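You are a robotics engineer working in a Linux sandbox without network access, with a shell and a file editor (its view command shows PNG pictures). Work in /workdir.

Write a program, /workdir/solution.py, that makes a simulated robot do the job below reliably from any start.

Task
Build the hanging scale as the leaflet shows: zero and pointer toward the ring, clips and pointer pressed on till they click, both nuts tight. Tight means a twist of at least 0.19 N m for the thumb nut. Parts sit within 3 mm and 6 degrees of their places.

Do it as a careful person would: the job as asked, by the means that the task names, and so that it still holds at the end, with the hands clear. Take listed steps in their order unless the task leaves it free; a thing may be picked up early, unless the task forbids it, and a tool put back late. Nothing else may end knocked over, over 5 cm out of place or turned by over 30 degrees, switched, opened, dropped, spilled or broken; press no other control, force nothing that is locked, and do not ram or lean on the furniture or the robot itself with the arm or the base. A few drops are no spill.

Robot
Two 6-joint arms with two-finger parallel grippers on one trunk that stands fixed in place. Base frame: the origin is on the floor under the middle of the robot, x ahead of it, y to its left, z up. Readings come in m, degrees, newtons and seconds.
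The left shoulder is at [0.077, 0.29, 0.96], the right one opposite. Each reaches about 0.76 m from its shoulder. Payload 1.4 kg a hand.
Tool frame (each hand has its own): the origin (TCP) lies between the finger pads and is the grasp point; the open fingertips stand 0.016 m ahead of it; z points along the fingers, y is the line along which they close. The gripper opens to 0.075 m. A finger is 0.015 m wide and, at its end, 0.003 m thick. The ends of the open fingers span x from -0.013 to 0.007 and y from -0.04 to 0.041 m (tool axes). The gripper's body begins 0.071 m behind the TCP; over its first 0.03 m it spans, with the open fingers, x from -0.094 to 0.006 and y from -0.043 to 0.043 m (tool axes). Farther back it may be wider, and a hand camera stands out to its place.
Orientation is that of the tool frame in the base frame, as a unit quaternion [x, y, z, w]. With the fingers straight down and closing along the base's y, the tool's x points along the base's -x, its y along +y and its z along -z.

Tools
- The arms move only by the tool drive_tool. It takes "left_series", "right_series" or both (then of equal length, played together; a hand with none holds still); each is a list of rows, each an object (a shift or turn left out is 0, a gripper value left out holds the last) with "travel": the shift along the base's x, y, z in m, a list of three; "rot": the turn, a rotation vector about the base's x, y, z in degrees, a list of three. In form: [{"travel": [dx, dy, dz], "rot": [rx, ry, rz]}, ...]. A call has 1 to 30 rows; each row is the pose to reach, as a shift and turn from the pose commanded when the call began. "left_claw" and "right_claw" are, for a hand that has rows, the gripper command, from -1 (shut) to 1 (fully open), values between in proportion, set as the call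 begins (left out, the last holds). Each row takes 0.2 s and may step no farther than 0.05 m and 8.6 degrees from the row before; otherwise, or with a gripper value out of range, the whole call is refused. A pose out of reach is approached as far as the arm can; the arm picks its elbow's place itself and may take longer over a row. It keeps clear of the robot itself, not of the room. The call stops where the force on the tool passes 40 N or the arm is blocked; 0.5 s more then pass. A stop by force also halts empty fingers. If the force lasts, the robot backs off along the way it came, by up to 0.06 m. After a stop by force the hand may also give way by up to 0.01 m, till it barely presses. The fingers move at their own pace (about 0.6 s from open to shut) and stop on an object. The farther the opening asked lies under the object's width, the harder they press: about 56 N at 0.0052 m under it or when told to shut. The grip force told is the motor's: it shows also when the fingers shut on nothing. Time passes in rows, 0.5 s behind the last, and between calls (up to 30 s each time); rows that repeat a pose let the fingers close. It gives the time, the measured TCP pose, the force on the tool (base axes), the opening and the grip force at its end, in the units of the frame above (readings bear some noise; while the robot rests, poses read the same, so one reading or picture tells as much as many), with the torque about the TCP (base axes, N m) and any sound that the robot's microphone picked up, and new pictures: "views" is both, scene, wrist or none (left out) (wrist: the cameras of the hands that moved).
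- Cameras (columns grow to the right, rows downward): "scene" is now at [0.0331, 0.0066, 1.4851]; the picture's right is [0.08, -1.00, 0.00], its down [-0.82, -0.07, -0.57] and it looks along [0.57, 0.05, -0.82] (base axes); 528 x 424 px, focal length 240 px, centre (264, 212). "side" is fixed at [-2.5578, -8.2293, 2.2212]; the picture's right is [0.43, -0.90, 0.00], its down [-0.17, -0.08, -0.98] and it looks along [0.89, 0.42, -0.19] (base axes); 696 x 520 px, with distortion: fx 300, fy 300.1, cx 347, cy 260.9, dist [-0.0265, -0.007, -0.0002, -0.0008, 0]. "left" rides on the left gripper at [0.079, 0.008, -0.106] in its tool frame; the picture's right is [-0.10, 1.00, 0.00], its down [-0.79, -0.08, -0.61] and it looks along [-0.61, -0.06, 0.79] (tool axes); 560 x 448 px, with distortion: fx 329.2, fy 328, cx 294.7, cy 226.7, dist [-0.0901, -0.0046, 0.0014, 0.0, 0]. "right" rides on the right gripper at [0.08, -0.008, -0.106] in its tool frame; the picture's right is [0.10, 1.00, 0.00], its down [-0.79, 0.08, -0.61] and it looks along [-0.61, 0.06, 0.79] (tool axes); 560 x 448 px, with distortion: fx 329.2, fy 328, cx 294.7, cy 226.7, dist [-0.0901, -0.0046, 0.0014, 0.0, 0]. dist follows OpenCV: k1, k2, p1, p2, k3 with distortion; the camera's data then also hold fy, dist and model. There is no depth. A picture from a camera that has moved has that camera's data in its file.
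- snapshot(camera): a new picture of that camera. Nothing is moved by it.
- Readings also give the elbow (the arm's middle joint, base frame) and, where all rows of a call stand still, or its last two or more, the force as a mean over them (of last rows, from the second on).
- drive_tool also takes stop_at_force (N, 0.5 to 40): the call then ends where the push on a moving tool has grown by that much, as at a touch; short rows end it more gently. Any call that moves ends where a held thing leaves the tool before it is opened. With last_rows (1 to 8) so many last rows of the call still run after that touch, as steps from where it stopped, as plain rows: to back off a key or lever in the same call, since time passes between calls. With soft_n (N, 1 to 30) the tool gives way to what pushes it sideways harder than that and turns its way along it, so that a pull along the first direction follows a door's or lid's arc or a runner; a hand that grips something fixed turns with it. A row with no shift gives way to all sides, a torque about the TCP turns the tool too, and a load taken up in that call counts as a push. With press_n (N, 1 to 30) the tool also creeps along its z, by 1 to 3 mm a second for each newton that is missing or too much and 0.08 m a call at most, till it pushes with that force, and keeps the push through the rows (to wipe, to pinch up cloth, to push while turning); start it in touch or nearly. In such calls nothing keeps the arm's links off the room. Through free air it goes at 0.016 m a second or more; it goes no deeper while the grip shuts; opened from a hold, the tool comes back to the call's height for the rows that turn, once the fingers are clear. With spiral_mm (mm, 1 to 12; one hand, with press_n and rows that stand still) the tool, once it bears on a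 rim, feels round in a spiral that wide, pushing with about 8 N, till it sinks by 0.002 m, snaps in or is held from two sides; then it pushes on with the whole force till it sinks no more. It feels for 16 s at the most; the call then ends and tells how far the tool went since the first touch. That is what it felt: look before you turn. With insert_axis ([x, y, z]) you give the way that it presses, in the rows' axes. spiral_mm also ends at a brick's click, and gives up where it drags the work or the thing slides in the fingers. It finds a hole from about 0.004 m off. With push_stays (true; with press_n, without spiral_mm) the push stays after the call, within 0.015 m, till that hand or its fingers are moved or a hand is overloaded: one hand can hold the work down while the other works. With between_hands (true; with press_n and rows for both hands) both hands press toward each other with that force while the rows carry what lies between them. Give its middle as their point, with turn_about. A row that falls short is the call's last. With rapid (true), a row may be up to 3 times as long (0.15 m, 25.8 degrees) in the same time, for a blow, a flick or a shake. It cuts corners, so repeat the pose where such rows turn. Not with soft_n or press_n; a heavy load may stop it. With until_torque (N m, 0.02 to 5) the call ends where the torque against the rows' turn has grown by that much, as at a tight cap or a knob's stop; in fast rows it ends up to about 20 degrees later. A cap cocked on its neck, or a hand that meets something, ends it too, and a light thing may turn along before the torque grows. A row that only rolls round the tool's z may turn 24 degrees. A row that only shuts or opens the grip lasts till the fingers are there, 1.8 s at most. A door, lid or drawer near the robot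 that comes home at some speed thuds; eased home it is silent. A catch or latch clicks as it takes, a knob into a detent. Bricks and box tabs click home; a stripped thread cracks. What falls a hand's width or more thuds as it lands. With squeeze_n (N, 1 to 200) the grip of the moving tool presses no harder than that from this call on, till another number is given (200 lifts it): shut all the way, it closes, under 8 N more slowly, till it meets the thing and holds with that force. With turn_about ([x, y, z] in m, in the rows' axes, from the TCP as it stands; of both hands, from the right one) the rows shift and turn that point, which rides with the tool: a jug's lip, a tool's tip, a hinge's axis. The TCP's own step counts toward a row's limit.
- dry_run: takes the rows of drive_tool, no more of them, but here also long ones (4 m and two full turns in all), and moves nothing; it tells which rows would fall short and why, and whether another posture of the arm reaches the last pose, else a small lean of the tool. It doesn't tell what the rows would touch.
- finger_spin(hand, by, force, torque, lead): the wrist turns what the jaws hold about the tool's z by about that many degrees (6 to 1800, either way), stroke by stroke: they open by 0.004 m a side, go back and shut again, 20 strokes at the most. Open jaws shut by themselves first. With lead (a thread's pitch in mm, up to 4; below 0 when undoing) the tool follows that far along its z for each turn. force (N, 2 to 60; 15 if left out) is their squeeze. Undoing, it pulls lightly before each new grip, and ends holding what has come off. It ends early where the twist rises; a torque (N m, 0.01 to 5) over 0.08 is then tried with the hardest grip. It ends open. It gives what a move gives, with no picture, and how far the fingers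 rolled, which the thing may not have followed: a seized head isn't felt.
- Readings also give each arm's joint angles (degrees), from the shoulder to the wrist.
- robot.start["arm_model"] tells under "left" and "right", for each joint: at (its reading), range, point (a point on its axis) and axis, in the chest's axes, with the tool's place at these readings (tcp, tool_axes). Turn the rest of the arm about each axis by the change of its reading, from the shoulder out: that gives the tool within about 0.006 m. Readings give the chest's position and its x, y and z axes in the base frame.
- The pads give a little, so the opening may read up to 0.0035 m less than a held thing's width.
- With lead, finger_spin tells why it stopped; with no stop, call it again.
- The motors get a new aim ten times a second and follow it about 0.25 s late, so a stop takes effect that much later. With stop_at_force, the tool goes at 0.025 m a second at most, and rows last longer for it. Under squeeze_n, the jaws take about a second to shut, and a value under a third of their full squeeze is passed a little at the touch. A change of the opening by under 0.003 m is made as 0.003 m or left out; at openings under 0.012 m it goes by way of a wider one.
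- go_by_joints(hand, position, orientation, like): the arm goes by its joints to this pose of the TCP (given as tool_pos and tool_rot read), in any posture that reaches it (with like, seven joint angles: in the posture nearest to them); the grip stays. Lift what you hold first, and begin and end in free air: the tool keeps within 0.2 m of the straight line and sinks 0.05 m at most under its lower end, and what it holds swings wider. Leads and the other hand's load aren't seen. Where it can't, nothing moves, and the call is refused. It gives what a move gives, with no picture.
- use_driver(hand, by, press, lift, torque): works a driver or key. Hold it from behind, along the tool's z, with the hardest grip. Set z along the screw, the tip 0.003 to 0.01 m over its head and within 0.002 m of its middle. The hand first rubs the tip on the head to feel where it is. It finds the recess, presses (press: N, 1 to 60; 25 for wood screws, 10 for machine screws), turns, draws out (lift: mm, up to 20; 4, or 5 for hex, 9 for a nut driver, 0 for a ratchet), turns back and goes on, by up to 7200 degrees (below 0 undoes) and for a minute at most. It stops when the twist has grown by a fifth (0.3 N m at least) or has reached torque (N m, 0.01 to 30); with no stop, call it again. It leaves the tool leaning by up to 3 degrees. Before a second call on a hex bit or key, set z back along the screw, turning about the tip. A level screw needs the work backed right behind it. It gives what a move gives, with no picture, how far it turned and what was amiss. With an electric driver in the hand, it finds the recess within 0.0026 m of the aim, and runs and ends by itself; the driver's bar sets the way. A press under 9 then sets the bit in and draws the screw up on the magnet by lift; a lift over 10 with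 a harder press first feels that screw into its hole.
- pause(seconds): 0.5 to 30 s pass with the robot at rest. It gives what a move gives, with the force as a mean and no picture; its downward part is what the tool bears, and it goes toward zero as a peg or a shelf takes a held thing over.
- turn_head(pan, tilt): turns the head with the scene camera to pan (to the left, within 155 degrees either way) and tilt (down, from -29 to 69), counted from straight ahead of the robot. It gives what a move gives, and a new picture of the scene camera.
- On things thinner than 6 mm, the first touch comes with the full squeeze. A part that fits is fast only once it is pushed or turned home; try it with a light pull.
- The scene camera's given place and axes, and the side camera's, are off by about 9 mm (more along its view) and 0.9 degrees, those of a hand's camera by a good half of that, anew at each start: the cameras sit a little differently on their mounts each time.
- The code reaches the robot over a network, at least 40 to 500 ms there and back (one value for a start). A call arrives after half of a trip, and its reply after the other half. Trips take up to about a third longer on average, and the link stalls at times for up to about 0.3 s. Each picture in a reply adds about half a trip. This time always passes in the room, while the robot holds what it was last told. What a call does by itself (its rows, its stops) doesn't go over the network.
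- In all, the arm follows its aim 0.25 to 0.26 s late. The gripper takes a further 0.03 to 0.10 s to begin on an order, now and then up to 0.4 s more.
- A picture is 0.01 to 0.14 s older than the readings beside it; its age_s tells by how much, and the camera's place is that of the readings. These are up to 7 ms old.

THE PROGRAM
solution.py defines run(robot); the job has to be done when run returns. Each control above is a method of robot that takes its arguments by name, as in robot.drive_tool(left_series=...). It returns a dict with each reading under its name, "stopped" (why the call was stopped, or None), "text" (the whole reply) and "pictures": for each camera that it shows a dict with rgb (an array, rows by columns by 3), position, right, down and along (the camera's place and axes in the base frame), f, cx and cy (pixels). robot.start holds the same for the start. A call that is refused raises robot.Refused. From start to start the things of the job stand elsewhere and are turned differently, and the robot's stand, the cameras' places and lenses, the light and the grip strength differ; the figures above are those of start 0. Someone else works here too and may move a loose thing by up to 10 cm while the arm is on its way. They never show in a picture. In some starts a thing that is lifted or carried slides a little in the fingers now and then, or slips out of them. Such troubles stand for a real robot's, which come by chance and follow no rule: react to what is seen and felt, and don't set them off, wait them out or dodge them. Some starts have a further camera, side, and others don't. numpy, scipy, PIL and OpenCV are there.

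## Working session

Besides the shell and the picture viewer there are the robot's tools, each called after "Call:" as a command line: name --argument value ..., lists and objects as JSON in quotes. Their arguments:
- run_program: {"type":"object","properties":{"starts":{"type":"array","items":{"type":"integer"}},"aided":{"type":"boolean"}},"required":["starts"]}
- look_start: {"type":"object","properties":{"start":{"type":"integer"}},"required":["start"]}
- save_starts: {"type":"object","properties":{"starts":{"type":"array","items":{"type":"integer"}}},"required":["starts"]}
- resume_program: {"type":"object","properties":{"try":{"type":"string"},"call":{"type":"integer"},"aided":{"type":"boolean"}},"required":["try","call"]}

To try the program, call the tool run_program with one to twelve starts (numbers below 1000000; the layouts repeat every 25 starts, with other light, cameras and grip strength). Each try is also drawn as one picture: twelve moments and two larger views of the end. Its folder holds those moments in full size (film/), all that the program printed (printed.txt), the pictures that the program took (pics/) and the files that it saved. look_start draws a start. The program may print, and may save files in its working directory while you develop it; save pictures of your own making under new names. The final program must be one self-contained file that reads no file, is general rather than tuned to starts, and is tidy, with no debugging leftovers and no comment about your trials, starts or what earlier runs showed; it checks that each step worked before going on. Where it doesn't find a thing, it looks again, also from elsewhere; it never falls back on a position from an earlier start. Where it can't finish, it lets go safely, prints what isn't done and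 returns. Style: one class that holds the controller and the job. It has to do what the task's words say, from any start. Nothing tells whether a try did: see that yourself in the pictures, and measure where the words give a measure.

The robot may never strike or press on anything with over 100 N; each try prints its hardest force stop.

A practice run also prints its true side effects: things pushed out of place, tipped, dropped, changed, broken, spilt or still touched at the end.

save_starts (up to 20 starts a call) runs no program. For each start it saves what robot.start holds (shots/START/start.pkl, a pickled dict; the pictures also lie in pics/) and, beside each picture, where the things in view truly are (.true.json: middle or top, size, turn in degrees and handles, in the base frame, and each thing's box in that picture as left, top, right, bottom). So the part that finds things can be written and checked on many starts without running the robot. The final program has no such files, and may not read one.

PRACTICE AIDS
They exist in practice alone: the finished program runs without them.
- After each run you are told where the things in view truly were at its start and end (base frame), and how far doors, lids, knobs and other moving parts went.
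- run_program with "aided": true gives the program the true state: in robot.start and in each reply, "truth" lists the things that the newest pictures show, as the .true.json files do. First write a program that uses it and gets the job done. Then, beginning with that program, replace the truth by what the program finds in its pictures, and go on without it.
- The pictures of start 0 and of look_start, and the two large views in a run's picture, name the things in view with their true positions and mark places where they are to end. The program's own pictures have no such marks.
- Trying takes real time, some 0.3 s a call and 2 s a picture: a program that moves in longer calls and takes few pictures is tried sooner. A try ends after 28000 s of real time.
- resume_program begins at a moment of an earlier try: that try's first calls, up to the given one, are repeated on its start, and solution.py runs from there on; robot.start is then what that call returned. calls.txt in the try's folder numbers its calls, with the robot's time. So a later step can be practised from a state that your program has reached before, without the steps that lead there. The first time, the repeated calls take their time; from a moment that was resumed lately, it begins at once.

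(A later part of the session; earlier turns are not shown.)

```bash
cd /workdir && cat src/p3.py src/p4.py
```

```text
# ---------------------------------------------------------------- the arm and its gripper

SHOULDER, UPPER, FORE, WRIST = 0.02, 0.264, 0.2523, 0.074
WRIST_CENTRE = np.array([-0.0437, 0, -0.1665])
TIP = np.array([0.0013, 0, 0.016])
FINGER = np.array([(16, -4, 2.9), (7.3, -12.9, 4.3), (-9.6, -24.3, 7.2), (-52, -53, 24.6)])  # z, back edge, thickness
DOWN = turn('y', 180)
UP = np.array([0, 0, 1.0])


def arm_angles(root, T):
    """For tool poses: the arm's heading, the pitch of its three links, the wrist's swing and roll; and its stretch."""
    X, Z = T[..., :3, 0], T[..., :3, 2]
    W = T[..., :3, 3] + T[..., :3, :3] @ WRIST_CENTRE - root
    out = unit(W * (1, 1, 0))
    side = np.cross(UP, out)
    pitch = np.arctan2(Z[..., 2], (Z * out).sum(-1))
    cos, sin = np.cos(pitch), np.sin(pitch)
    axis = out * sin[..., None] - UP * cos[..., None]
    roll = np.arctan2((np.cross(axis, X) * Z).sum(-1), (axis * X).sum(-1))
    r, h = np.hypot(W[..., 0], W[..., 1]) - SHOULDER - WRIST * cos, W[..., 2] - WRIST * sin
    stretch, slope = np.hypot(r, h), np.arctan2(h, r)
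    upper = slope + np.arccos(np.clip((stretch ** 2 + UPPER ** 2 - FORE ** 2) / (2 * stretch * UPPER), -1, 1))
    fore = slope - np.arccos(np.clip((stretch ** 2 + FORE ** 2 - UPPER ** 2) / (2 * stretch * FORE), -1, 1))
    swing = np.arcsin(np.clip((Z * side).sum(-1), -1, 1))
    return np.stack([np.arctan2(W[..., 1], W[..., 0]), upper, fore, pitch, swing, roll], -1), stretch


def arm_pose(root, q):
    cos, sin = np.cos(q)[..., None], np.sin(q)[..., None]
    out = cos[..., 0, :] * (1, 0, 0) + sin[..., 0, :] * (0, 1, 0)
    upper, fore, link = [out * cos[..., k, :] + UP * sin[..., k, :] for k in (1, 2, 3)]
    side = np.cross(UP, out)
    Z, axis = link * cos[..., 4, :] + side * sin[..., 4, :], np.cross(side, link)
    X = axis * cos[..., 5, :] + np.cross(Z, axis) * sin[..., 5, :]
    R = np.stack([X, np.cross(Z, X), Z], -1)
    return frame(root + SHOULDER * out + UPPER * upper + FORE * fore + WRIST * link - R @ WRIST_CENTRE, R)


def slant(T, way):
    """The angle between a direction in a tool's frame and straight down."""
    return np.degrees(np.arccos(np.clip(-T[..., 2, :3] @ way, -1, 1)))


def finger_solids(hand, opening):
    half, k = opening / MM / 2, 1 if hand == 'left' else -1
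    solids = both_sides(lambda k: [
        hull([(x, k * (half + y), z) for z, back, thick in FINGER[i:i + 2] for x in (6.6, back) for y in (0.2, thick)], 'hand')
        for i in range(3)] + [box(-70, 7, k * half, k * (half + 25), -64, -52, 'hand', False)])
    return solids + [box(-40, 8, k * (half + 25), k * (half - 38), -75, -62, 'hand', False),
                     box(-60, 3, -45, 45, -100, -72, 'hand', False)]


def crate(x0, x1, y0, y1, z0, z1, step):
    """Points on the faces of a box."""
    axes = [np.linspace(a, b, int(np.ceil(abs(b - a) / step)) + 1) for a, b in ((x0, x1), (y0, y1), (z0, z1))]
    p = np.stack(np.meshgrid(*axes), -1).reshape(-1, 3)
    return p[(p[:, :2] == (x0, y0)).any(1) | (p[:, :2] == (x1, y1)).any(1) | (z0 != z1) & ((p[:, 2] == z0) | (p[:, 2] == z1))]


def gripper_points(opening):
    """Points on the fingers, and with some margin on the gripper's body, its camera and the wrist."""
    half, parts = opening / MM / 2, []
    for z in (16, 12, 7, 1, -5, -11, -18, -25, -33, -42, -52):
        back, thick = [np.interp(-z, -FINGER[:, 0], FINGER[:, k]) for k in (1, 2)]
        parts += [crate(back, 6.7, k * half, k * (half + thick), z, z, 5.5 if z > -20 else 8) for k in (1, -1)]
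    wide = max(47, half + 29)
    camera = carry(frame((79, 0, -106)) @ turn('y', -37.6), crate(-14, 14, -23, 23, 2, -27, 14))
    parts += [crate(-97, 10, -wide, wide, -54, -100, 16), camera, crate(10, 62, -8, 8, -100, -100, 14), crate(-95, 8, -60, 60, -135, -200, 40)]
    return np.vstack(parts) * MM


# ---------------------------------------------------------------- heights over the bench

CELL, MAP_CORNER, MAP_SIZE = 1.5 * MM, np.array([-0.2, -0.95]), (900, 1270)


def disc(radius):
    return cv2.getStructuringElement(cv2.MORPH_ELLIPSE, (2 * radius + 1,) * 2)


def height_map(bodies, floor):
    H = np.full(MAP_SIZE, floor, np.float32)
    for block in sorted((carry(T, b) for solids, T in bodies for s in solids for b in s['blocks']), key=lambda b: b[:, 2].max()):
        outline = cv2.convexHull(np.rint((block[:, :2] - MAP_CORNER)[:, ::-1] / CELL * 8).astype(np.int32))
        cv2.fillConvexPoly(H, outline, float(max(block[:, 2].max(), floor)), shift=3)
    return H


def cells(xy):
    ij = ((xy - MAP_CORNER.astype(xy.dtype)) / xy.dtype.type(CELL) + 0.5).astype(np.int32)
    return np.clip(ij[..., 0], 0, MAP_SIZE[0] - 1), np.clip(ij[..., 1], 0, MAP_SIZE[1] - 1)


def clearance(H, poses, points):
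    """For each pose, the least height of its points over a height map."""
    out, points = np.empty(len(poses)), np.c_[points, np.ones(len(points))].astype(np.float32)
    for i in range(0, len(poses), 500):
        p = points @ np.swapaxes(poses[i:i + 500, :3], 1, 2).astype(np.float32)
        out[i:i + 500] = (p[..., 2] - H[cells(p[..., :2])]).min(1)
    return out


def make_grasps(kind):
    """The tool poses, in a part's frame, that pinch it without touching it elsewhere; with their widths and costs."""
    tumbles = kind in ('clip', 'nut')
    pitches = np.arange(-180, 180, 7.5) if tumbles else np.r_[-37.5:46:7.5, 50]
    place = frame((0.5, 0, 0))
    own = height_map([(SHAPES[kind], place)], 0)
    tools, widths, costs = [], [], []
    for x, y, z, line, width, depth, cost in PINCHES[kind]:
        for way in (-90,) if kind in ROUND else (-90, 90):
            G = frame(np.array((x, y, z)) * MM) @ turn('z', line + way) @ turn('y', -pitches) @ DOWN @ frame(UP * depth * MM - TIP)
            if not tumbles:
                sunk = (z - depth) * MM - (G @ (0.0067, 0, 0.016, 1))[:, 2].clip(max=(G @ (-0.004, 0, 0.016, 1))[:, 2])
                G[:, 2, 3] += np.maximum(sunk, 0) * (z < 10)
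            if kind == 'case':
                G = G @ frame((0.004, 0, 0))
            for spare, shift in () if kind in ROUND else ((8, 0),) if kind == 'case' else ((4, -1.5), (4, 1.5), (11, 0)):
                G = G[clearance(own, place @ G, gripper_points((width + spare) * MM) + (shift * MM, 0, 0)) > 0.3 * MM]
            tools.append(G)
            widths += [width * MM] * len(G)
            costs += [cost] * len(G)
    return dict(tool=np.vstack(tools), width=np.array(widths), cost=np.array(costs, float))


# ---------------------------------------------------------------- the robot and its job

SIGHT = np.array([-np.sin(19 * DEG), 0, np.cos(19 * DEG)])  # from a hand's camera, clear of the fingertips
LOOKS = np.array([turn('z', way) @ turn('y', -pitch) @ DOWN @ turn('z', roll)
                  for way in range(-90, 91, 15) for pitch in range(-20, 51, 10) for roll in (-50, -25, 0, 25, 50)])
PRODS = np.array([turn('z', way) @ turn('y', -pitch) @ DOWN @ turn('z', roll) for way in range(-45, 46, 15)
                  for pitch in (0, 15, 30, 40, 47, 52, 56, 60) for roll in range(-90, 91, 30)])
JOINT_DOUBT = np.array([0.6, 0.6, 0.6, 3.5, 2, 3]) * DEG
CHAIN = np.eye(6) + np.pad(np.tril(np.ones((3, 3)), -1), (1, 2))  # a link's pitch takes in the errors of those before it
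AHEAD = frame((0.33, 0, 0.05)) @ DOWN  # from an arm's root: about here its readings tell the tool's place best
SHUT, SPARE = 4 * MM, 11 * MM  # the opening for looking, and how much wider than a part the fingers come down
GAZE = unit(np.array([-0.079, 0, 0.116]))  # from a hand's camera to its fingertips
STOPOVER, CLEARING = 4, 3  # the costs of putting a part down on the way, and of moving one out of the way
CHART = MAP_CORNER + CELL * np.stack(np.meshgrid(*[np.arange(1.5, n, 4) for n in MAP_SIZE], indexing='ij'), -1)


class ScaleBuilder:
    def __init__(self, robot):
        self.robot, self.now = robot, robot.start
        self.given_root, self.root, self.given_mount, self.mount, self.finger_fit, self.offsets = {}, {}, {}, {}, {}, {}
        for hand in HANDS:
            joints = robot.start['arm_model'][hand]['point']
            self.root[hand] = self.given_root[hand] = np.array([*joints[0][:2], joints[1][2]]) + robot.start['chest position']
            self.mount[hand] = self.given_mount[hand] = inv(self.read(hand)) @ make_view(robot.start['pictures'][hand])['read']
            self.offsets[hand] = np.zeros(6)
        self.bench = 0.74  # a bench's usual height, till it is measured
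        self.things, self.marks, self.sightings, self.views, self.site = [], [], [], [], None
        self.edge, self.tall, self.home = np.float32(CHART[[0, 0, -1, -1], [0, -1, -1, 0]]), np.zeros(MAP_SIZE, bool), None
        self.top, self.unseen = np.ones((2, *CHART.shape[:2]), bool)
        self.counts = {material: np.zeros(CHART.shape[:2]) for material in ('bench', 'wood', 'paper')}
        self.grasps, self.seats = {kind: make_grasps(kind) for kind in PINCHES}, {}

    # ------------------------------------------------------------ where things are

    def read(self, hand):
        return frame(self.now[hand + '_tool_pos'], Rot.from_quat(self.now[hand + '_tool_rot']).as_matrix())

    def opening(self, hand):
        return self.now[hand + '_grip_width']

    def angles(self, hand, reading):
        return arm_angles(self.given_root[hand], reading)[0]

    def corrected(self, hand, reading):
        return arm_pose(self.root[hand], self.angles(hand, reading) + self.offsets[hand])

    def as_read(self, hand, T):
        return arm_pose(self.given_root[hand], arm_angles(self.root[hand], T)[0] - self.offsets[hand])

    def tool(self, hand):
        return self.corrected(hand, self.read(hand))

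    def add(self, kind, T):
        self.things.append(dict(kind=kind, T=T, hand=None, hold=None, seat=None, misses=0))
        return self.things[-1]

    def all(self, kind):
        return [thing for thing in self.things if thing['kind'] == kind]

    @property
    def case(self):
        return self.all('case')[0]

    def loose(self):
        return [thing for thing in self.things if thing['kind'] in SEATS and thing['seat'] is None]

    def forget(self, thing):
        self.things = [t for t in self.things if t is not thing]

    def pose(self, thing):
        if thing['hand']:
            return self.tool(thing['hand']) @ thing['hold']
        return thing['T'] if thing['seat'] is None else self.pose(self.case) @ thing['seat']

    def carried(self, thing):
        return thing['hand'] or thing['seat'] is not None and self.case['hand']

    def terrain(self, without=()):
        """The heights of all that stands on the bench."""
        standing = [t for t in self.things if not self.carried(t)
                    and not any(t is w or w['kind'] == 'case' and t['seat'] is not None for w in without)]
        unknown = max([0] + [POINTS[kind][:, 2].max() + 0.008 for kind, n in KIT.items() if len(self.all(kind)) < n])
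        H = height_map([(SHAPES[t['kind']], self.pose(t)) for t in standing], self.bench + unknown)
        H[self.tall] = self.bench + 0.25
        return H

    # ------------------------------------------------------------ moving

    def call(self, name, **arguments):
        self.now = getattr(self.robot, name)(**arguments)
        return self.now

    def strain(self, hand, T):
        """How awkward tool poses are for an arm; inf where it can't take them."""
        q, stretch = arm_angles(self.root[hand], T)
        way, upper, fore, pitch, swing, roll = np.moveaxis(np.degrees(q - self.offsets[hand]), -1, 0)
        wrist, roll = np.abs(fore - pitch - 13.8), np.abs(roll)
        can = (stretch < 0.513) & (upper - fore > 14) & (upper - fore < 145) & (wrist < 85) & (roll < 115)
        can &= (np.abs(swing) < 75) & (np.abs(way) < 95)
        cost = sum(np.maximum(x, 0) ** 2 for x in ((stretch - 0.45) / 0.04, (roll - 95) / 18, (wrist - 72) / 12, (0.25 - stretch) / 0.05))
        return np.where(can, cost, np.inf)

    def within_reach(self, hand, T):
        """Poses drawn in toward the shoulder as far as the elbow needs."""
        q = arm_angles(self.root[hand], T)[0]
        lack = np.maximum(14 * DEG - (q[..., 1] - q[..., 2]), 0) / 2
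        q[..., 1] += lack
        q[..., 2] -= lack
        return arm_pose(self.root[hand], q)

    def drive(self, hand, path, opening=None, **options):
        """Leads the tool through true poses. Tells whether it went on to the end."""
        goals = self.as_read(hand, np.array(path))
        if opening is not None:
            options[hand + '_claw'] = float(np.clip(opening / 0.0375 - 1, -1, 1))
        for i in range(0, len(goals), 20):
            steps = gap(self.read(hand), goals[i:i + 20])
            rows = [dict(travel=s[:3].tolist(), rot=np.degrees(s[3:]).tolist()) for s in steps]
            if self.call('drive_tool', **{hand + '_series': rows}, **options)['stopped']:
                return False
        return True

    def straight(self, start, goal, step=0.025):
        x = gap(start, goal)
        n = int(max(length(x[:3]) / step, length(x[3:]) / (5 * DEG))) + 1
        x = np.outer(np.arange(1, n + 1) / n, x)
        return frame(start[:3, 3] + x[:, :3], Rot.from_rotvec(x[:, 3:]).as_matrix() @ start[:3, :3])

    def swing(self, hand, start, goal, step):
        """A path on which all joints turn evenly."""
        a, b = arm_angles(self.root[hand], np.array([start, goal]))[0]
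        fine = arm_pose(self.root[hand], np.linspace(a, b, 41))
        x = gap(fine[:-1], fine[1:])
        rows = np.r_[0, np.cumsum(np.maximum(length(x[:, :3]) / step, length(x[:, 3:]) / (6.5 * DEG)))]
        u = np.interp(np.linspace(0, rows[-1], int(rows[-1]) + 2), rows, np.linspace(0, 1, 41))
        return arm_pose(self.root[hand], a + u[:, None] * (b - a))

    def slide_to(self, hand, goal, step=0.025, **options):
        return self.drive(hand, self.within_reach(hand, self.straight(self.tool(hand), goal, step)), **options)

    def settle(self, hand, goal, close=0.5 * MM, tries=4):
        """Goes straight to a pose, and corrects till the readings agree."""
        for _ in range(tries):
            x = gap(self.tool(hand), goal)
            if length(x[:2]) < close and abs(x[2]) < 1.5 * close and length(x[3:]) < close / 0.06:
                break
            self.slide_to(hand, goal)

    def load(self, hand):
        """Points of what a hand carries, in its tool's frame."""
        to_tool = inv(self.tool(hand))
        return [carry(to_tool @ self.pose(t), FLESH[t['kind']]) for t in self.things if self.carried(t) == hand]

    def travel(self, hand, goal, opening=None):
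        """Goes to a pose through free air: up as far as needed, over, and down."""
        H, start, load = cv2.dilate(self.terrain(), disc(8)), self.tool(hand), self.load(hand)
        points = np.vstack([gripper_points(w) for w in {self.opening(hand), opening or self.opening(hand)}] + load)
        step = 0.022 if load else 0.035
        for level in min(start[2, 3], goal[2, 3]) + np.arange(0, 0.2, 0.012):
            a, b = [raised(T, max(0, level - T[2, 3])) for T in (start, goal)]
            over = self.swing(hand, *self.within_reach(hand, np.array([a, b])), step)
            if clearance(H, self.swing(hand, over[0], over[-1], 0.008), points).min() > 0.014:
                break
        up = self.straight(start, a, step) if a[2, 3] > start[2, 3] + MM else over[:0]
        down = [b, *self.straight(b, goal, step)] if b[2, 3] > goal[2, 3] + MM else []
        if not self.drive(hand, self.within_reach(hand, np.array([*up, *over, *down, goal])), opening):
            self.slide_to(hand, raised(self.tool(hand), 0.03))
            raise RuntimeError('the arm met something on its way')

    def park(self, hand, lift=0):
        side = np.sign(self.root[hand][1])
        rest = frame(self.root[hand] + (0.17, side * 0.13, lift)) @ turn('z', side * 35) @ DOWN
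        if length(gap(self.tool(hand), rest)[:3]) > 0.025:
            self.travel(hand, rest)

    def make_way(self, hand):
        self.park(HANDS[1 - HANDS.index(hand)])

    # ------------------------------------------------------------ looking

    def look(self, hand):
        """A view from a hand's camera, or from the head's if there is no hand."""
        view = make_view(self.robot.snapshot(camera=hand or 'scene')['pictures'][hand or 'scene'])
        view.update(hand=hand)
        if hand:
            view.update(fingers=finger_solids(hand, self.opening(hand)), reading=view['read'] @ inv(self.given_mount[hand]))
        return view

    def camera(self, view):
        return self.corrected(view['hand'], view['reading']) @ self.mount[view['hand']] if view['hand'] else view['read']

    def scenery(self, view, without=()):
        """All that a view may show, as solids with their poses in the camera's frame. The fingers come first."""
        to_camera = inv(self.camera(view))
        scene = [(view['fingers'], inv(self.mount[view['hand']]))] if view['hand'] else []
        return scene + [(SHAPES[t['kind']], to_camera @ self.pose(t)) for t in self.things if not any(t is w for w in without)]

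    def see(self, view, thing, errors, search=0, guess=None):
        """Fits a thing to a view; errors is what doubt() takes. The pose found is in the base frame."""
        C, T = self.camera(view), self.pose(thing) if guess is None else guess
        seated = [t for t in self.things if t['seat'] is not None] if thing['kind'] == 'case' else []
        solids = SHAPES[thing['kind']] + [s for t in seated for s in moved(SHAPES[t['kind']], t['seat'])]
        found = fit(view, solids, inv(C) @ T, doubt(T, *errors), self.scenery(view, [thing] + seated),
                    (8, 5, 3, 2) if search > 10 else (4, 3, 2), search)
        return dict(found, seen=found['T'], T=C @ found['T'])

    def vantages(self, hand, target, distance):
        """Tool poses from which a hand's camera sees a point, and their costs."""
        way = target - self.root[hand]
        tools = turn('z', np.degrees(np.arctan2(way[1], way[0]))) @ LOOKS
        tools[:, :3, 3] = target - tools[:, :3, :3] @ (self.mount[hand][:3, 3] + distance * SIGHT)
        cost = self.strain(hand, tools) + 6 * (1 + (tools[:, :3, :3] @ SIGHT)[:, 2])
        tools, cost = tools[np.isfinite(cost)], cost[np.isfinite(cost)]
        free = clearance(cv2.dilate(self.terrain(), disc(12)), tools, gripper_points(SHUT)) > 0.02
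        return tools[free], cost[free]

    def look_at(self, hand, target, distance, unlike=(), novelty=1.5):
        """A view of a point with shut fingers, from a posture unlike those of the given views; None if there is none."""
        tools, cost = self.vantages(hand, np.array(target), distance)
        if not len(tools):
            return None
        earlier = [self.angles(hand, view['reading']) for view in unlike if view['hand'] == hand]
        if earlier:
            q = arm_angles(self.root[hand], tools)[0]
            cost = cost - novelty * length((q[:, None] - earlier) * (2, 2, 2, 2, 2, 1)).min(1)
        self.make_way(hand)
        self.travel(hand, tools[cost.argmin()], SHUT)
        return self.look(hand)

    # ------------------------------------------------------------ learning the errors of the arms and cameras

    def find_fingers(self, view):
        """Tells from the open fingers how a hand's camera truly sits."""
        hand = view['hand']
        given = self.given_mount[hand]
        A = np.kron(np.eye(2), given[:3, :3])
        A[:3, 3:] = np.cross(given[:3, 3], given[:3, :3].T).T
        spread = A @ np.diag(np.square([0.004, 0.004, 0.005, 0.006, 0.006, 0.006])) @ A.T
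        found = max((fit(view, view['fingers'], inv(given), spread, (), (10, 6, 4, 3, 2), 40, frame(UP * z) @ inv(given))
                     for z in (-0.008, 0, 0.008)), key=lambda found: found['share'])
        if found['share'] > 0.65:
            self.finger_fit[hand], self.mount[hand] = found, inv(found['T'])
        return hand in self.finger_fit

    def mark_case(self, height):
        """Begins to use the case, where it stands this high over the bench, as a mark to measure the arms by."""
        self.marks.append(dict(height=height, place=np.r_[self.case['T'][:2, 3], heading(self.case['T']) * DEG]))

    def note_case(self, view, found):
        noise = 4 * found['cov'] + doubt(found['T'], 0.8, 0.8, 0.2, 0.2)
        self.sightings.append(dict(hand=view['hand'], q=self.angles(view['hand'], view['reading']), seen=found['seen'],
                                   weight=np.linalg.inv(np.linalg.cholesky(noise)), mark=len(self.marks) - 1))

    def calibrate(self):
        """Finds the errors of the arms and cameras, the bench's height and the marks that agree with all sightings."""
        side, mark, q, seen, weight = [np.array([HANDS.index(s[k]) if k == 'hand' else s[k] for s in self.sightings])
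                                       for k in ('hand', 'mark', 'q', 'seen', 'weight')]
        given, places = np.array([self.given_root[h] for h in HANDS]), np.array([m['place'] for m in self.marks])
        fingers = np.array([self.finger_fit[h]['T'] for h in HANDS])
        slack = np.array([np.linalg.cholesky(2 * self.finger_fit[h]['cov']) for h in HANDS])
        heights, ahead = np.array([m['height'] for m in self.marks]), arm_angles(np.zeros(3), AHEAD)[0]

        def unpack(x):
            arms, place = x[:30].reshape(2, 15), places + x[31:].reshape(-1, 3) * (0.01, 0.01, 0.05)
            offsets, bench = (arms[:, :6] * JOINT_DOUBT) @ CHAIN.T, self.bench + 0.01 * x[30]
            roots = given + AHEAD[:3, 3] - arm_pose(np.zeros(3), ahead + offsets)[:, :3, 3] + 3 * MM * arms[:, 6:9]
            mounts = inv(fingers @ twist((slack @ arms[:, 9:, None])[..., 0]))
            marks = frame(np.c_[place[:, :2], bench + heights]) @ turn('z', np.degrees(place[:, 2]))
            return offsets, roots, mounts, bench, place, marks

        def misses(x):
            offsets, roots, mounts, _, _, marks = unpack(x)
            miss = untwist(inv(arm_pose(roots[side], q + offsets[side]) @ mounts[side] @ seen) @ marks[mark])
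            miss = (weight @ miss[..., None])[..., 0]
            return np.r_[(miss / (1 + (miss ** 2).mean(1, keepdims=True) / 3) ** 0.4).ravel(), x[:30], x[30:] / 10]

        *arms, self.bench, place, marks = unpack(least_squares(misses, np.zeros(31 + places.size), max_nfev=25).x)
        self.offsets, self.root, self.mount = [dict(zip(HANDS, x)) for x in arms]
        self.case['T'] = marks[-1]
        for m, p in zip(self.marks, place):
            m['place'] = p
```

```bash
cd /workdir && cat src/p5.py src/p6.py
```

```text
    # ------------------------------------------------------------ searching the bench

    def on_bench(self, point, margin):
        inward = cv2.pointPolygonTest(self.edge, (float(point[0]), float(point[1])), True)
        return inward > margin and not self.tall[cells(point[:2])]

    def chart(self, view):
        """Notes what a view shows of the bench: its top, its edge, the leaflet on it, and what has been in sight."""
        p = carry(inv(self.camera(view)), np.c_[CHART.reshape(-1, 2), np.full(CHART[..., 0].size, self.bench)])
        shown = inside(view, p) & (length(p) < (0.65 if view['hand'] else 2))
        if self.scenery(view):
            shown[shown] = ~np.isin(cast(self.scenery(view), unit(p[shown]))[2], [MATERIALS.index('hand'), MATERIALS.index('blue')])
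        shown, uv = cv2.erode(shown.reshape(CHART.shape[:2]).astype(np.uint8), disc(1)), project(view, p).reshape(CHART.shape)
        for material, count in self.counts.items():
            count += shown * sample(coloured(view, material).astype(np.float32), uv)
        self.unseen &= ~((shown > 0) & (length(p) < 0.5).reshape(shown.shape))
        green, brown, pale = self.counts.values()
        top = cv2.morphologyEx(np.uint8(green > 0.5 + 2 * (brown + pale)), cv2.MORPH_OPEN, disc(2))
        if top.any():
            self.edge = cv2.convexHull(np.float32(CHART[top > 0]))
            self.top = cv2.fillConvexPoly(0 * top, cv2.convexHull(cv2.findNonZero(top)), 1) > 0
        tall, white = 0 * top, cv2.morphologyEx(np.uint8(self.top & (pale > 0.5 + green)), cv2.MORPH_CLOSE, disc(2))
        for patch in cv2.findContours(cv2.morphologyEx(white, cv2.MORPH_OPEN, disc(4)), cv2.RETR_EXTERNAL, cv2.CHAIN_APPROX_SIMPLE)[0]:
            if cv2.contourArea(cv2.convexHull(patch)) * (4 * CELL) ** 2 > 0.03:
                cv2.fillConvexPoly(tall, cv2.convexHull(patch), 1)
        self.tall = cv2.resize(tall, MAP_SIZE[::-1], interpolation=cv2.INTER_NEAREST) > 0

    def signs(self, view, material, without):
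        """+1 where a view shows a material, -1 where it doesn't, 0 where the fingers or known things of that colour are."""
        mask = coloured(view, material)
        signs, scene = np.where(mask, 1, -1).astype(np.float32), self.scenery(view, without)
        if scene:
            pixels = np.stack(np.meshgrid(np.arange(1.5, mask.shape[1], 4), np.arange(1.5, mask.shape[0], 4)), -1)
            _, _, met, body = cast(scene, rays_at(view, pixels))
            like = [MATERIALS.index(m) for m in ([*GREYS, 'glass'] if material in GREYS else [material]) + ['hand']]
            known = (np.isin(met, like) & (body >= 0)).reshape(pixels.shape[:2]).astype(np.uint8)
            signs[cv2.resize(cv2.dilate(known, disc(1)), mask.shape[::-1], interpolation=cv2.INTER_NEAREST) > 0] = 0
        return signs

    def spot(self, view, kind, ground, without=()):
        """Likely parts of a kind in a view, best first: a score and possible poses. ground: the heights they may lie on."""
        signs = self.signs(view, MATERIALS[SHAPES[kind][0]['material']], without)
        blobs = cv2.morphologyEx((signs > 0).astype(np.uint8), cv2.MORPH_OPEN, disc(1))
        _, _, boxes, centres = cv2.connectedComponentsWithStats(blobs)
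        C, poses, found = self.camera(view), rests(kind, 15 if kind in ROUND else 90 if kind == 'dial' else 7.5), []
        to_camera = inv(C)

        def laid(i, pixel, floor):
            ray = C[:3, :3] @ rays_at(view, pixel)[0]
            point = C[:3, 3] + ray * (floor + middle(kind, poses[i])[2] - C[2, 3]) / min(ray[2], -0.05)
            return frame((*point[:2], floor)) @ poses[i]

        def support(i, pixel, floor):
            for _ in range(2):
                floor = np.percentile(ground[cells(carry(laid(i, pixel, floor), (POINTS[kind] + MIDDLE[kind]) / 2)[:, :2])], 70)
            return floor

        for (_, _, w, h, area), centre in zip(boxes[1:], centres[1:]):
            if area < 30:
                continue
            floor = support(0, centre, self.bench)
            place = middle(kind, laid(0, centre, floor))
            if view['hand'] and length(place - C[:3, 3]) > 0.6 or not self.on_bench(place, -0.012):
                continue
            if not 0.4 < area / max((stencil(view, kind, to_camera @ laid(0, centre, floor))[0] > 0).sum(), 1) < 4:
                continue
            tried, size = [(0, centre, i) for i in range(len(poses))], max(w, h)
            for part, keep in ((3, 12 if size > 100 else 6), (8, 4), (20, 4)):
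                tried = [(*match(view, signs, kind, to_camera @ laid(i, pixel, floor), size // part + 4), i) for _, pixel, i in tried]
                tried.sort(key=lambda t: -t[0])
                tried = [t for n, t in enumerate(tried) if n < keep or kind in ROUND and t[2] < 2]
            if tried[0][0] > 0.4:
                near = [t for t in tried if t[0] > tried[0][0] - 0.2] if kind in ROUND else tried[:1]
                found.append((tried[0][0], [laid(i, pixel, support(i, pixel, floor)) for _, pixel, i in near]))
        return sorted(found, key=lambda f: -f[0])

    def ground(self):
        return height_map([(SHAPES[t['kind']], self.pose(t)) for t in self.things if t['kind'] in ('board', 'cradle')], self.bench)

    def confirm(self, view, thing, poses, ground):
        """The best fit of a part that lies about in one of these poses, flat on the bench or on something else."""
        kind, fits = thing['kind'], []
        for T in poses:
            heights = ground[cells(carry(T, MIDDLE[kind] + 1.3 * (POINTS[kind] - MIDDLE[kind]))[:, :2])]
            fits.append(self.see(view, thing, (4, 2, 1.5, 5) if np.ptp(heights) < MM else (5, 5, 12, 8), 6, T))
        found = max(fits, key=lambda found: found['count'] * (2 - 1 / max(found['share'], 0.1)) + 5 * (found['T'][2, 2] > 0.9))
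        if kind == 'dial':
            zero = find_zero(view, found['seen'])
            return dict(found, share=0) if zero is None else self.see(view, thing, (1, 1, 0.5, 3), 0, self.camera(view) @ zero)
        return found

    def detect(self, kind, view):
        """Adds the missing parts of a kind that a view shows clearly. Gives the places that are worth a closer look."""
        ground, hints = self.ground(), []
        for score, poses in self.spot(view, kind, ground):
            place = middle(kind, poses[0])
            near = kind not in ROUND or length(place - self.camera(view)[:3, 3]) < 0.27
            if score > 0.62 and near and len(self.all(kind)) < KIT[kind] and not self.known(kind, place, 0.014):
                found = self.confirm(view, dict(kind=kind), poses, ground)
                if found['share'] > 0.5 and score + found['share'] > 1.4:
                    self.add(kind, found['T'])
            hints.append((score, place))
        return hints

    def known(self, kind, point, radius):
        return any(length(point - middle(kind, self.pose(t))) < radius for t in self.all(kind))

    def glance(self, point, distance):
        """A view of a point on the bench by the nearer hand, from a new side; None if it is out of sight."""
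        hand = min(HANDS, key=lambda hand: length(point - self.root[hand]))
        before = [view for view in self.views if length(view.get('target', 9) - point) < 0.05]
        view = self.look_at(hand, point, distance, before, 5)
        self.unseen &= length(CHART - point[:2]) > 0.04
        if view:
            self.views.append(dict(view, target=point))
            self.chart(self.views[-1])
            return self.views[-1]

    def blind_spot(self):
        """The middle of the largest patch of the bench in reach that hasn't been in sight, and how large it is (0 to 1)."""
        reach = np.min([length(CHART - self.root[hand][:2]) for hand in HANDS], 0) < 0.77
        blind = self.unseen & self.top & reach & ~self.tall[cells(CHART)]
        amount = cv2.GaussianBlur(np.float32(blind), (0, 0), 11) * cv2.erode(np.uint8(blind), disc(1))
        return np.r_[CHART.reshape(-1, 2)[amount.argmax()], self.bench], amount.max()

    def find(self, kind):
        """Looks about till all parts of a kind are known: first where something like them showed, then where nothing has."""
        views, hints, tried, rounds = list(self.views), [], [], 0
        while len(self.all(kind)) < KIT[kind]:
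            hints = [(score, p) for score, p in hints if not self.known(kind, p, 0.03)
                     and sum(length(p - q) < 0.03 for q in tried) < 1 + (score > 0.7) + rounds]
            (score, hint), (point, amount) = max(hints, key=lambda h: h[0], default=(0, None)), self.blind_spot()
            if score > 0.8 or not views and hints and (score > 0.55 or amount < 0.1):
                views.append(self.glance(hint, 0.2 + 0.5 * np.ptp(POINTS[kind], axis=0).max()))
                tried.append(hint)
            elif not views and amount > 0.01:
                views.append(self.glance(point, 0.27))
            elif not views and rounds < 2:
                rounds, self.unseen[:] = rounds + 1, True
            elif not views:
                raise RuntimeError(f'no {kind} found')
            view = views.pop() if views else None
            hints += self.detect(kind, view) if view else []

    def find_case(self):
        """Finds the case in its cradle roughly, with the head's camera or else with a hand's."""
        ground = np.full(MAP_SIZE, self.bench + CRADLE)
        for pan, tilt, y in ((0, 50, None), (0, 42, None), (0, 0, 0.1), (0, 0, -0.1), (25, 48, None), (-25, 48, None), (0, 0, 0.3)):
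            if y is None:
                self.call('turn_head', pan=pan, tilt=tilt)
                view = self.look(None)
                self.chart(view)
            else:
                view = self.glance(np.array([0.58, y, self.bench]), 0.38)
            found = self.spot(view, 'case', ground) if view else []
            if found and found[0][0] > 0.6:
                self.add('case', found[0][1][0])
                self.add('cradle', None)['seat'] = frame(-CRADLE * UP)
                return
        raise RuntimeError('no case found')

    def measure_arm(self, hand, count):
        """Looks at the case from several postures of an arm and calibrates by them."""
        views = []
        for distance in (0.3, 0.22, 0.34, 0.25) * 3:
            view = self.look_at(hand, carry(self.case['T'], (0, 0, 0.03)), distance, views, 4)
            if view is None:
                continue
            views.append(view)
            found = self.see(view, self.case, (8, 8, 2, 2), 25)
            for spin in (0, 7, -7, 0) if sum(s['hand'] == hand for s in self.sightings) < 2 else ():
                again = self.see(view, self.case, (25, 25, 6, 8), 60, found['T'] @ turn('z', spin))
                found = max(found, again, key=lambda found: found['share'])
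            if found['share'] > 0.55 and found['count'] > 200:
                self.note_case(view, found)
                self.calibrate()
                count -= 1
            if count == 0:
                break
        return views

    def face_case(self, views):
        """Tells the ring's side of the case from the hook's by its two pins, which stand at unlike distances."""
        votes = np.zeros(2)
        for view in views:
            seen = self.see(view, self.case, (3, 3, 1, 1), 6)['seen']
            for k, T in enumerate(seen @ turn('z', [0, 180])):
                rest = [(SHAPES['case'][:4] + SHAPES['case'][6:], T)] + self.scenery(view, [self.case])
                votes[k] += fit(view, SHAPES['case'][4:6], T, doubt(T, 0.3, 0.3, 0.1, 0.1), rest, (2,), spacing=1.0)['count']
        if votes[1] > votes[0]:
            self.marks[-1]['place'][2] += np.pi
            for sighting in self.sightings:
                sighting['seen'] = sighting['seen'] @ turn('z', 180)
            self.calibrate()
        return votes

    def note_bare(self):
        """Notes where nothing but the job's things is on the bench."""
        ours = cv2.dilate(np.uint8(self.terrain()[cells(CHART)] > self.bench + MM), disc(4))
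        self.bare = cv2.morphologyEx(ours | (self.counts['bench'] > 0.5) | ~self.top, cv2.MORPH_CLOSE, disc(2)) > 0

    def survey(self):
        """Measures the cameras and the arms, and finds every part."""
        for hand in HANDS:
            for lift in (0, 0.03, -0.03, 0.06):
                self.park(hand, lift)
                if self.find_fingers(self.look(hand)):
                    break
            else:
                raise RuntimeError(f'the {hand} fingers were not made out')
        self.find_case()
        self.mark_case(CRADLE)
        for hand in HANDS:
            self.views += self.measure_arm(hand, 7)
        if min(sum(s['hand'] == hand for s in self.sightings) for hand in HANDS) < 3:
            raise RuntimeError('the case was not made out')
        self.face_case(self.views)
        self.home = self.case['T']
        self.all('cradle')[0].update(T=raised(self.home, -CRADLE), seat=None)
        for view in self.views:
            self.chart(view)
        while self.blind_spot()[1] > 0.45:
            self.glance(self.blind_spot()[0], 0.36)
        for kind in KIT:
            self.find(kind)
            if kind == 'pinion':
                board = self.all('board')[0]
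                board['T'] = board['T'] @ turn('z', 180 * ((inv(board['T']) @ self.all(kind)[0]['T'])[0, 3] < 0))
        self.views = []
        self.note_bare()

    # ------------------------------------------------------------ planning

    def room(self, kind, tools, H, spare):
        """The cost of the gripper's nearness to things, for tool poses (rows) of each grasp (columns); nan: not asked for."""
        cost, widths = np.full(tools.shape[:2], np.inf), self.grasps[kind]['width']
        tight, loose = cv2.dilate(H, disc(1)), cv2.dilate(H, disc(4))
        for width in np.unique(widths):
            points, asked = gripper_points(max(width + spare, 13 * MM)), np.isfinite(tools[..., 0, 0]) & (widths == width)
            asked[asked] = clearance(tight, tools[asked], points) > 0
            margin = clearance(loose, tools[asked], points - np.outer(points[:, 2] < -0.03, (0, 0, -0.006)))
            cost[asked] = 1.5 * (margin < 0)
        return cost

    def handling(self, kind, poses, H):
        """The cost of taking or leaving a part in these poses, by pose, hand and grasp."""
        tools = poses[:, None] @ self.grasps[kind]['tool']
        cost = np.stack([np.maximum(self.strain(hand, tools), self.strain(hand, raised(tools, 0.02))) for hand in HANDS], 1)
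        cost += (np.maximum(slant(tools, GAZE) - 55, 0)[:, None] / 20) ** 2 + self.grasps[kind]['cost'] / 2
        tools[np.isinf(cost).all(1) | (tools[..., 2, 2] > -0.5)] = np.nan
        cost += (np.abs(poses[:, None, None, 1, 3]) - 0.45).clip(0) / 0.1
        return cost + self.room(kind, tools, H, SPARE)[:, None]

    def seat_room(self, kind, seat):
        """The cost, apart from the arms, of each grasp for fitting a part; by its alike poses in the case."""
        place, before = frame((0.5, 0, 0)), ORDER[:[k for k, _ in ORDER].index(kind) + (kind in ('spring', 'clip', 'nut'))]
        H = height_map([(SHAPES['case'], place)] + [(SHAPES[k], place @ SEATS[k][i]) for k, i in before if (k, i) != (kind, seat)], 0)
        poses = alike(kind, SEATS[kind][seat])
        tools = poses[:, None] @ self.grasps[kind]['tool']
        tilt = slant(tools, UP)
        cost = (np.maximum(slant(tools, GAZE) - 35, 0) / 12) ** 2 + (tilt / 25) ** 2 + self.grasps[kind]['cost'] / 2
        tools[tilt > (1 if kind == 'nut' else 40)] = np.nan
        return poses, cost + self.room(kind, place @ tools, H, 6 * MM)

    def seating(self, kind, seat, cases):
        """The cost of fitting a part, by the case's pose, the part's alike pose, hand and grasp."""
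        if (kind, seat) not in self.seats:
            self.seats[kind, seat] = self.seat_room(kind, seat)
        poses, fixed = self.seats[kind, seat]
        i, g = np.nonzero(np.isfinite(fixed))
        tools, cost = cases[:, None] @ (poses[i] @ self.grasps[kind]['tool'][g]), np.full((len(cases), len(poses), 2, fixed.shape[1]), np.inf, np.float32)
        for k, hand in enumerate(HANDS):
            cost[:, i, k, g] = fixed[i, g] + 1.5 * self.strain(hand, raised(tools, 0.025))
        return cost

    def resting(self, thing):
        """A thing's pose, raised if it was seen lower than the bench."""
        return raised(thing['T'], max(0, self.bench - carry(thing['T'], POINTS[thing['kind']])[:, 2].min()))

    def inward(self):
        """For each square of the chart, how far it lies from the bench's edge."""
        return cv2.distanceTransform(np.uint8(self.top), cv2.DIST_L2, 3) * 4 * CELL

    def reaches(self, xy):
        return np.array([length(xy - self.root[hand][:2]) for hand in HANDS])

    def free_places(self, kind, rest, H, most=14):
        """Poses in which a part can be put down on the bench with room around it, the handiest first."""
        bare = np.uint8(self.bare & (H[cells(CHART)] < self.bench + MM))
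        inward, room = self.inward(), cv2.distanceTransform(bare, cv2.DIST_L2, 3) * 4 * CELL
        grid = CHART[::4, ::4][(inward[::4, ::4] > 0.045) & (self.reaches(CHART[::4, ::4]).min(0) < 0.58)]
        i, j = np.array(cells(grid[:, None] + footprint(kind, rest))) // 4
        free = (room[i, j].min(1) > 0.014) & (inward[i, j].min(1) > 0.02)
        merit = np.minimum(room[i, j].min(1), 0.06) - 0.25 * np.abs(self.reaches(grid).min(0) - 0.4) - 0.3 * (np.abs(grid[:, 1]) - 0.45).clip(0)
        picked = np.zeros((0, 2))
        for xy in grid[free][np.argsort(-merit[free])]:
            if len(picked) < most and (length(picked - xy) > 0.06).all():
                picked = np.vstack([picked, xy])
        return frame(np.c_[picked, np.full(len(picked), self.bench)]) @ rest

    def stopovers(self, kind, H):
        """Poses on the bench where a part can change hands or grasps: each as its alike poses, and their handling costs."""
        H, stops = cv2.dilate(np.maximum(H, height_map([(SITE, self.site)], 0)), disc(2)), []
        for rest in rests(kind, 30)[:1 if kind == 'pinion' else None]:
            poses = np.array([alike(kind, T) for T in self.free_places(kind, rest, H)])
            if len(poses):
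                cost = self.handling(kind, poses.reshape(-1, 4, 4), H)
                stops += zip(poses, np.float32(cost).reshape(*poses.shape[:2], *cost.shape[1:]))
        return stops

    def route(self, thing, final, direct=True):
        """The first move of the best way to the final costs (by hand and grasp): its cost, hand, grasp, and the part's
        pose before and after; the last is None if the move is the final one."""
        kind, H = thing['kind'], self.terrain([thing])
        poses = alike(kind, self.resting(thing))
        first, via, straight = self.handling(kind, poses, H) + thing.get('misses', 0), final + np.inf, final + (0 if direct else np.inf)
        if kind != 'case' and (first + straight).min() > first.min() + final.min() + STOPOVER:
            stops = self.stopovers(kind, H)
            through = np.array([cost.min(0) for _, cost in stops]).reshape(-1, *final.shape)
            for _ in range(3 if kind in ROUND else 2):
                rest = (through + np.minimum(final, via)).min((1, 2)) + STOPOVER
                via = (through + rest[:, None, None]).min(0, initial=np.inf)
        total = first + np.minimum(straight, via)
        i, hand, grasp = np.unravel_index(total.argmin(), total.shape)
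        goal = None
        if via[hand, grasp] < straight[hand, grasp]:
            goals, costs = stops[(through[:, hand, grasp] + rest).argmin()]
            goal = goals[costs[:, hand, grasp].argmin()]
        return total.min(), HANDS[hand], grasp, poses[i], goal

    def in_the_way(self, thing, spots):
        """Whether a loose part lies too near to the scale, for each of some poses of the case."""
        x, y = np.abs((inv(spots) @ np.pad(footprint(thing['kind'], thing['T']), ((0, 0), (0, 2)), constant_values=1).T)[:, :2]).swapaxes(0, 1)
        return ((np.hypot(x, y) < 0.108) | (x < 0.03) & (y < 0.152) | (y < 0.032) & (x < 0.138)).any(1)

    def work_spot(self, steps):
        """The pose of the case on the bench that suits these steps best."""
        loose = self.loose()
        H = self.terrain(loose + [self.case])
        grid = CHART[::2, ::4][self.inward()[::2, ::4] > 0.06]
        grid = grid[(self.reaches(grid).min(0) < 0.52) & (self.reaches(grid).max(0) < 0.7)]
        spots = (frame(np.c_[grid, np.full(len(grid), self.bench)])[:, None] @ turn('z', np.arange(0, 360, 15))).reshape(-1, 4, 4)
        shape = np.vstack([POINTS['case']] + [carry(SEATS[kind][0], POINTS[kind]) for kind in ('hook bar', 'hanger')])
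        spots = spots[clearance(cv2.dilate(H, disc(7)), spots, shape[length(shape[:, :2]) > 0.084] + 0.5 * MM * UP) > 0]
        cost = CLEARING * sum((self.in_the_way(thing, spots) for thing in loose), np.zeros(len(spots)))
        for kind, seat in steps:
            takes = [self.handling(kind, alike(kind, self.resting(t)), H).min(0) for t in loose if t['kind'] == kind]
            take = takes[seat % len(takes)]
            take = np.minimum(take - min(take.min(), 99), STOPOVER + 2)
            for n in range(0, len(spots), 100):
                seating = (self.seating(kind, seat, spots[n:n + 100]) + take).min((1, 2, 3))
                cost[n:n + 100] += np.minimum(seating, 12 if kind == 'nut' and len(steps) > 2 else 99)
        best = np.argsort(cost)[:400]
        cost = cost[best] + (self.handling('case', self.resting(self.case)[None], H) + self.handling('case', spots[best], H)).min((1, 2))
        if not np.isfinite(cost.min(initial=np.inf)):
            raise RuntimeError('there is no place to work at')
        return spots[best[cost.argmin()]]

    def drags(self, thing):
        """Ways to draw a part along under a fingertip: hand, the tool's first and last pose, the part's pose after, cost."""
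        kind, T = thing['kind'], self.resting(thing)
        H, own = cv2.dilate(self.terrain([thing]), disc(3)), height_map([(SHAPES[kind], T)], self.bench)
        points, tips = gripper_points(0), gripper_points(0)[gripper_points(0)[:, 2] > 0.011]
        handles = carry(T, np.unique([p[:3] for p in PINCHES[kind] + HANDLES.get(kind, [])], axis=0) * MM)
        handles[:, 2] = cv2.dilate(own, disc(3))[cells(handles[:, :2])]
        for hand in HANDS:
            for handle in handles[length(handles - self.root[hand]) < 0.8]:
                way = np.degrees(np.arctan2(*(handle - self.root[hand])[1::-1]))
                tools = turn('z', way) @ PRODS
                lows = tips @ np.swapaxes(tools[:, :3, :3], 1, 2)
                low = lows[..., 2] < lows[..., 2].min(1, keepdims=True) + MM
                tools[:, :3, 3] = handle - (lows * low[..., None]).sum(1) / low.sum(1)[:, None]
                cost = self.strain(hand, tools) + (slant(tools, UP) / 45) ** 2
                tools, cost = tools[np.isfinite(cost)], cost[np.isfinite(cost)]
                free = (clearance(H, tools, points) > 0) & (clearance(own, tools, points) > -1.5 * MM)
                order = np.argsort(cost[free])[:12]
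                tools, cost = tools[free][order], cost[free][order]
                for angle in np.radians(way + 180 + np.arange(-90, 91, 22.5)) if len(tools) else ():
                    step, after, at, ok = 0.015 * np.array([np.cos(angle), np.sin(angle), 0]), T, handle, np.ones(len(tools), bool)
                    for n in range(1, 11):
                        after, at, ends = trailed(kind, after, at, step), at + step, frame(n * step) @ tools
                        ok &= np.isfinite(self.strain(hand, ends)) & (clearance(H, ends, points) > 0)
                        if not ok.any() or H[cells(footprint(kind, after))].max() > T[2, 3] + 2 * MM or not self.on_bench(middle(kind, after), 0.06):
                            break
                        if n in (2, 4, 6, 8, 10):
                            yield hand, tools[ok][0], ends[ok][0], after, cost[ok][0] + 0.1 * n
```

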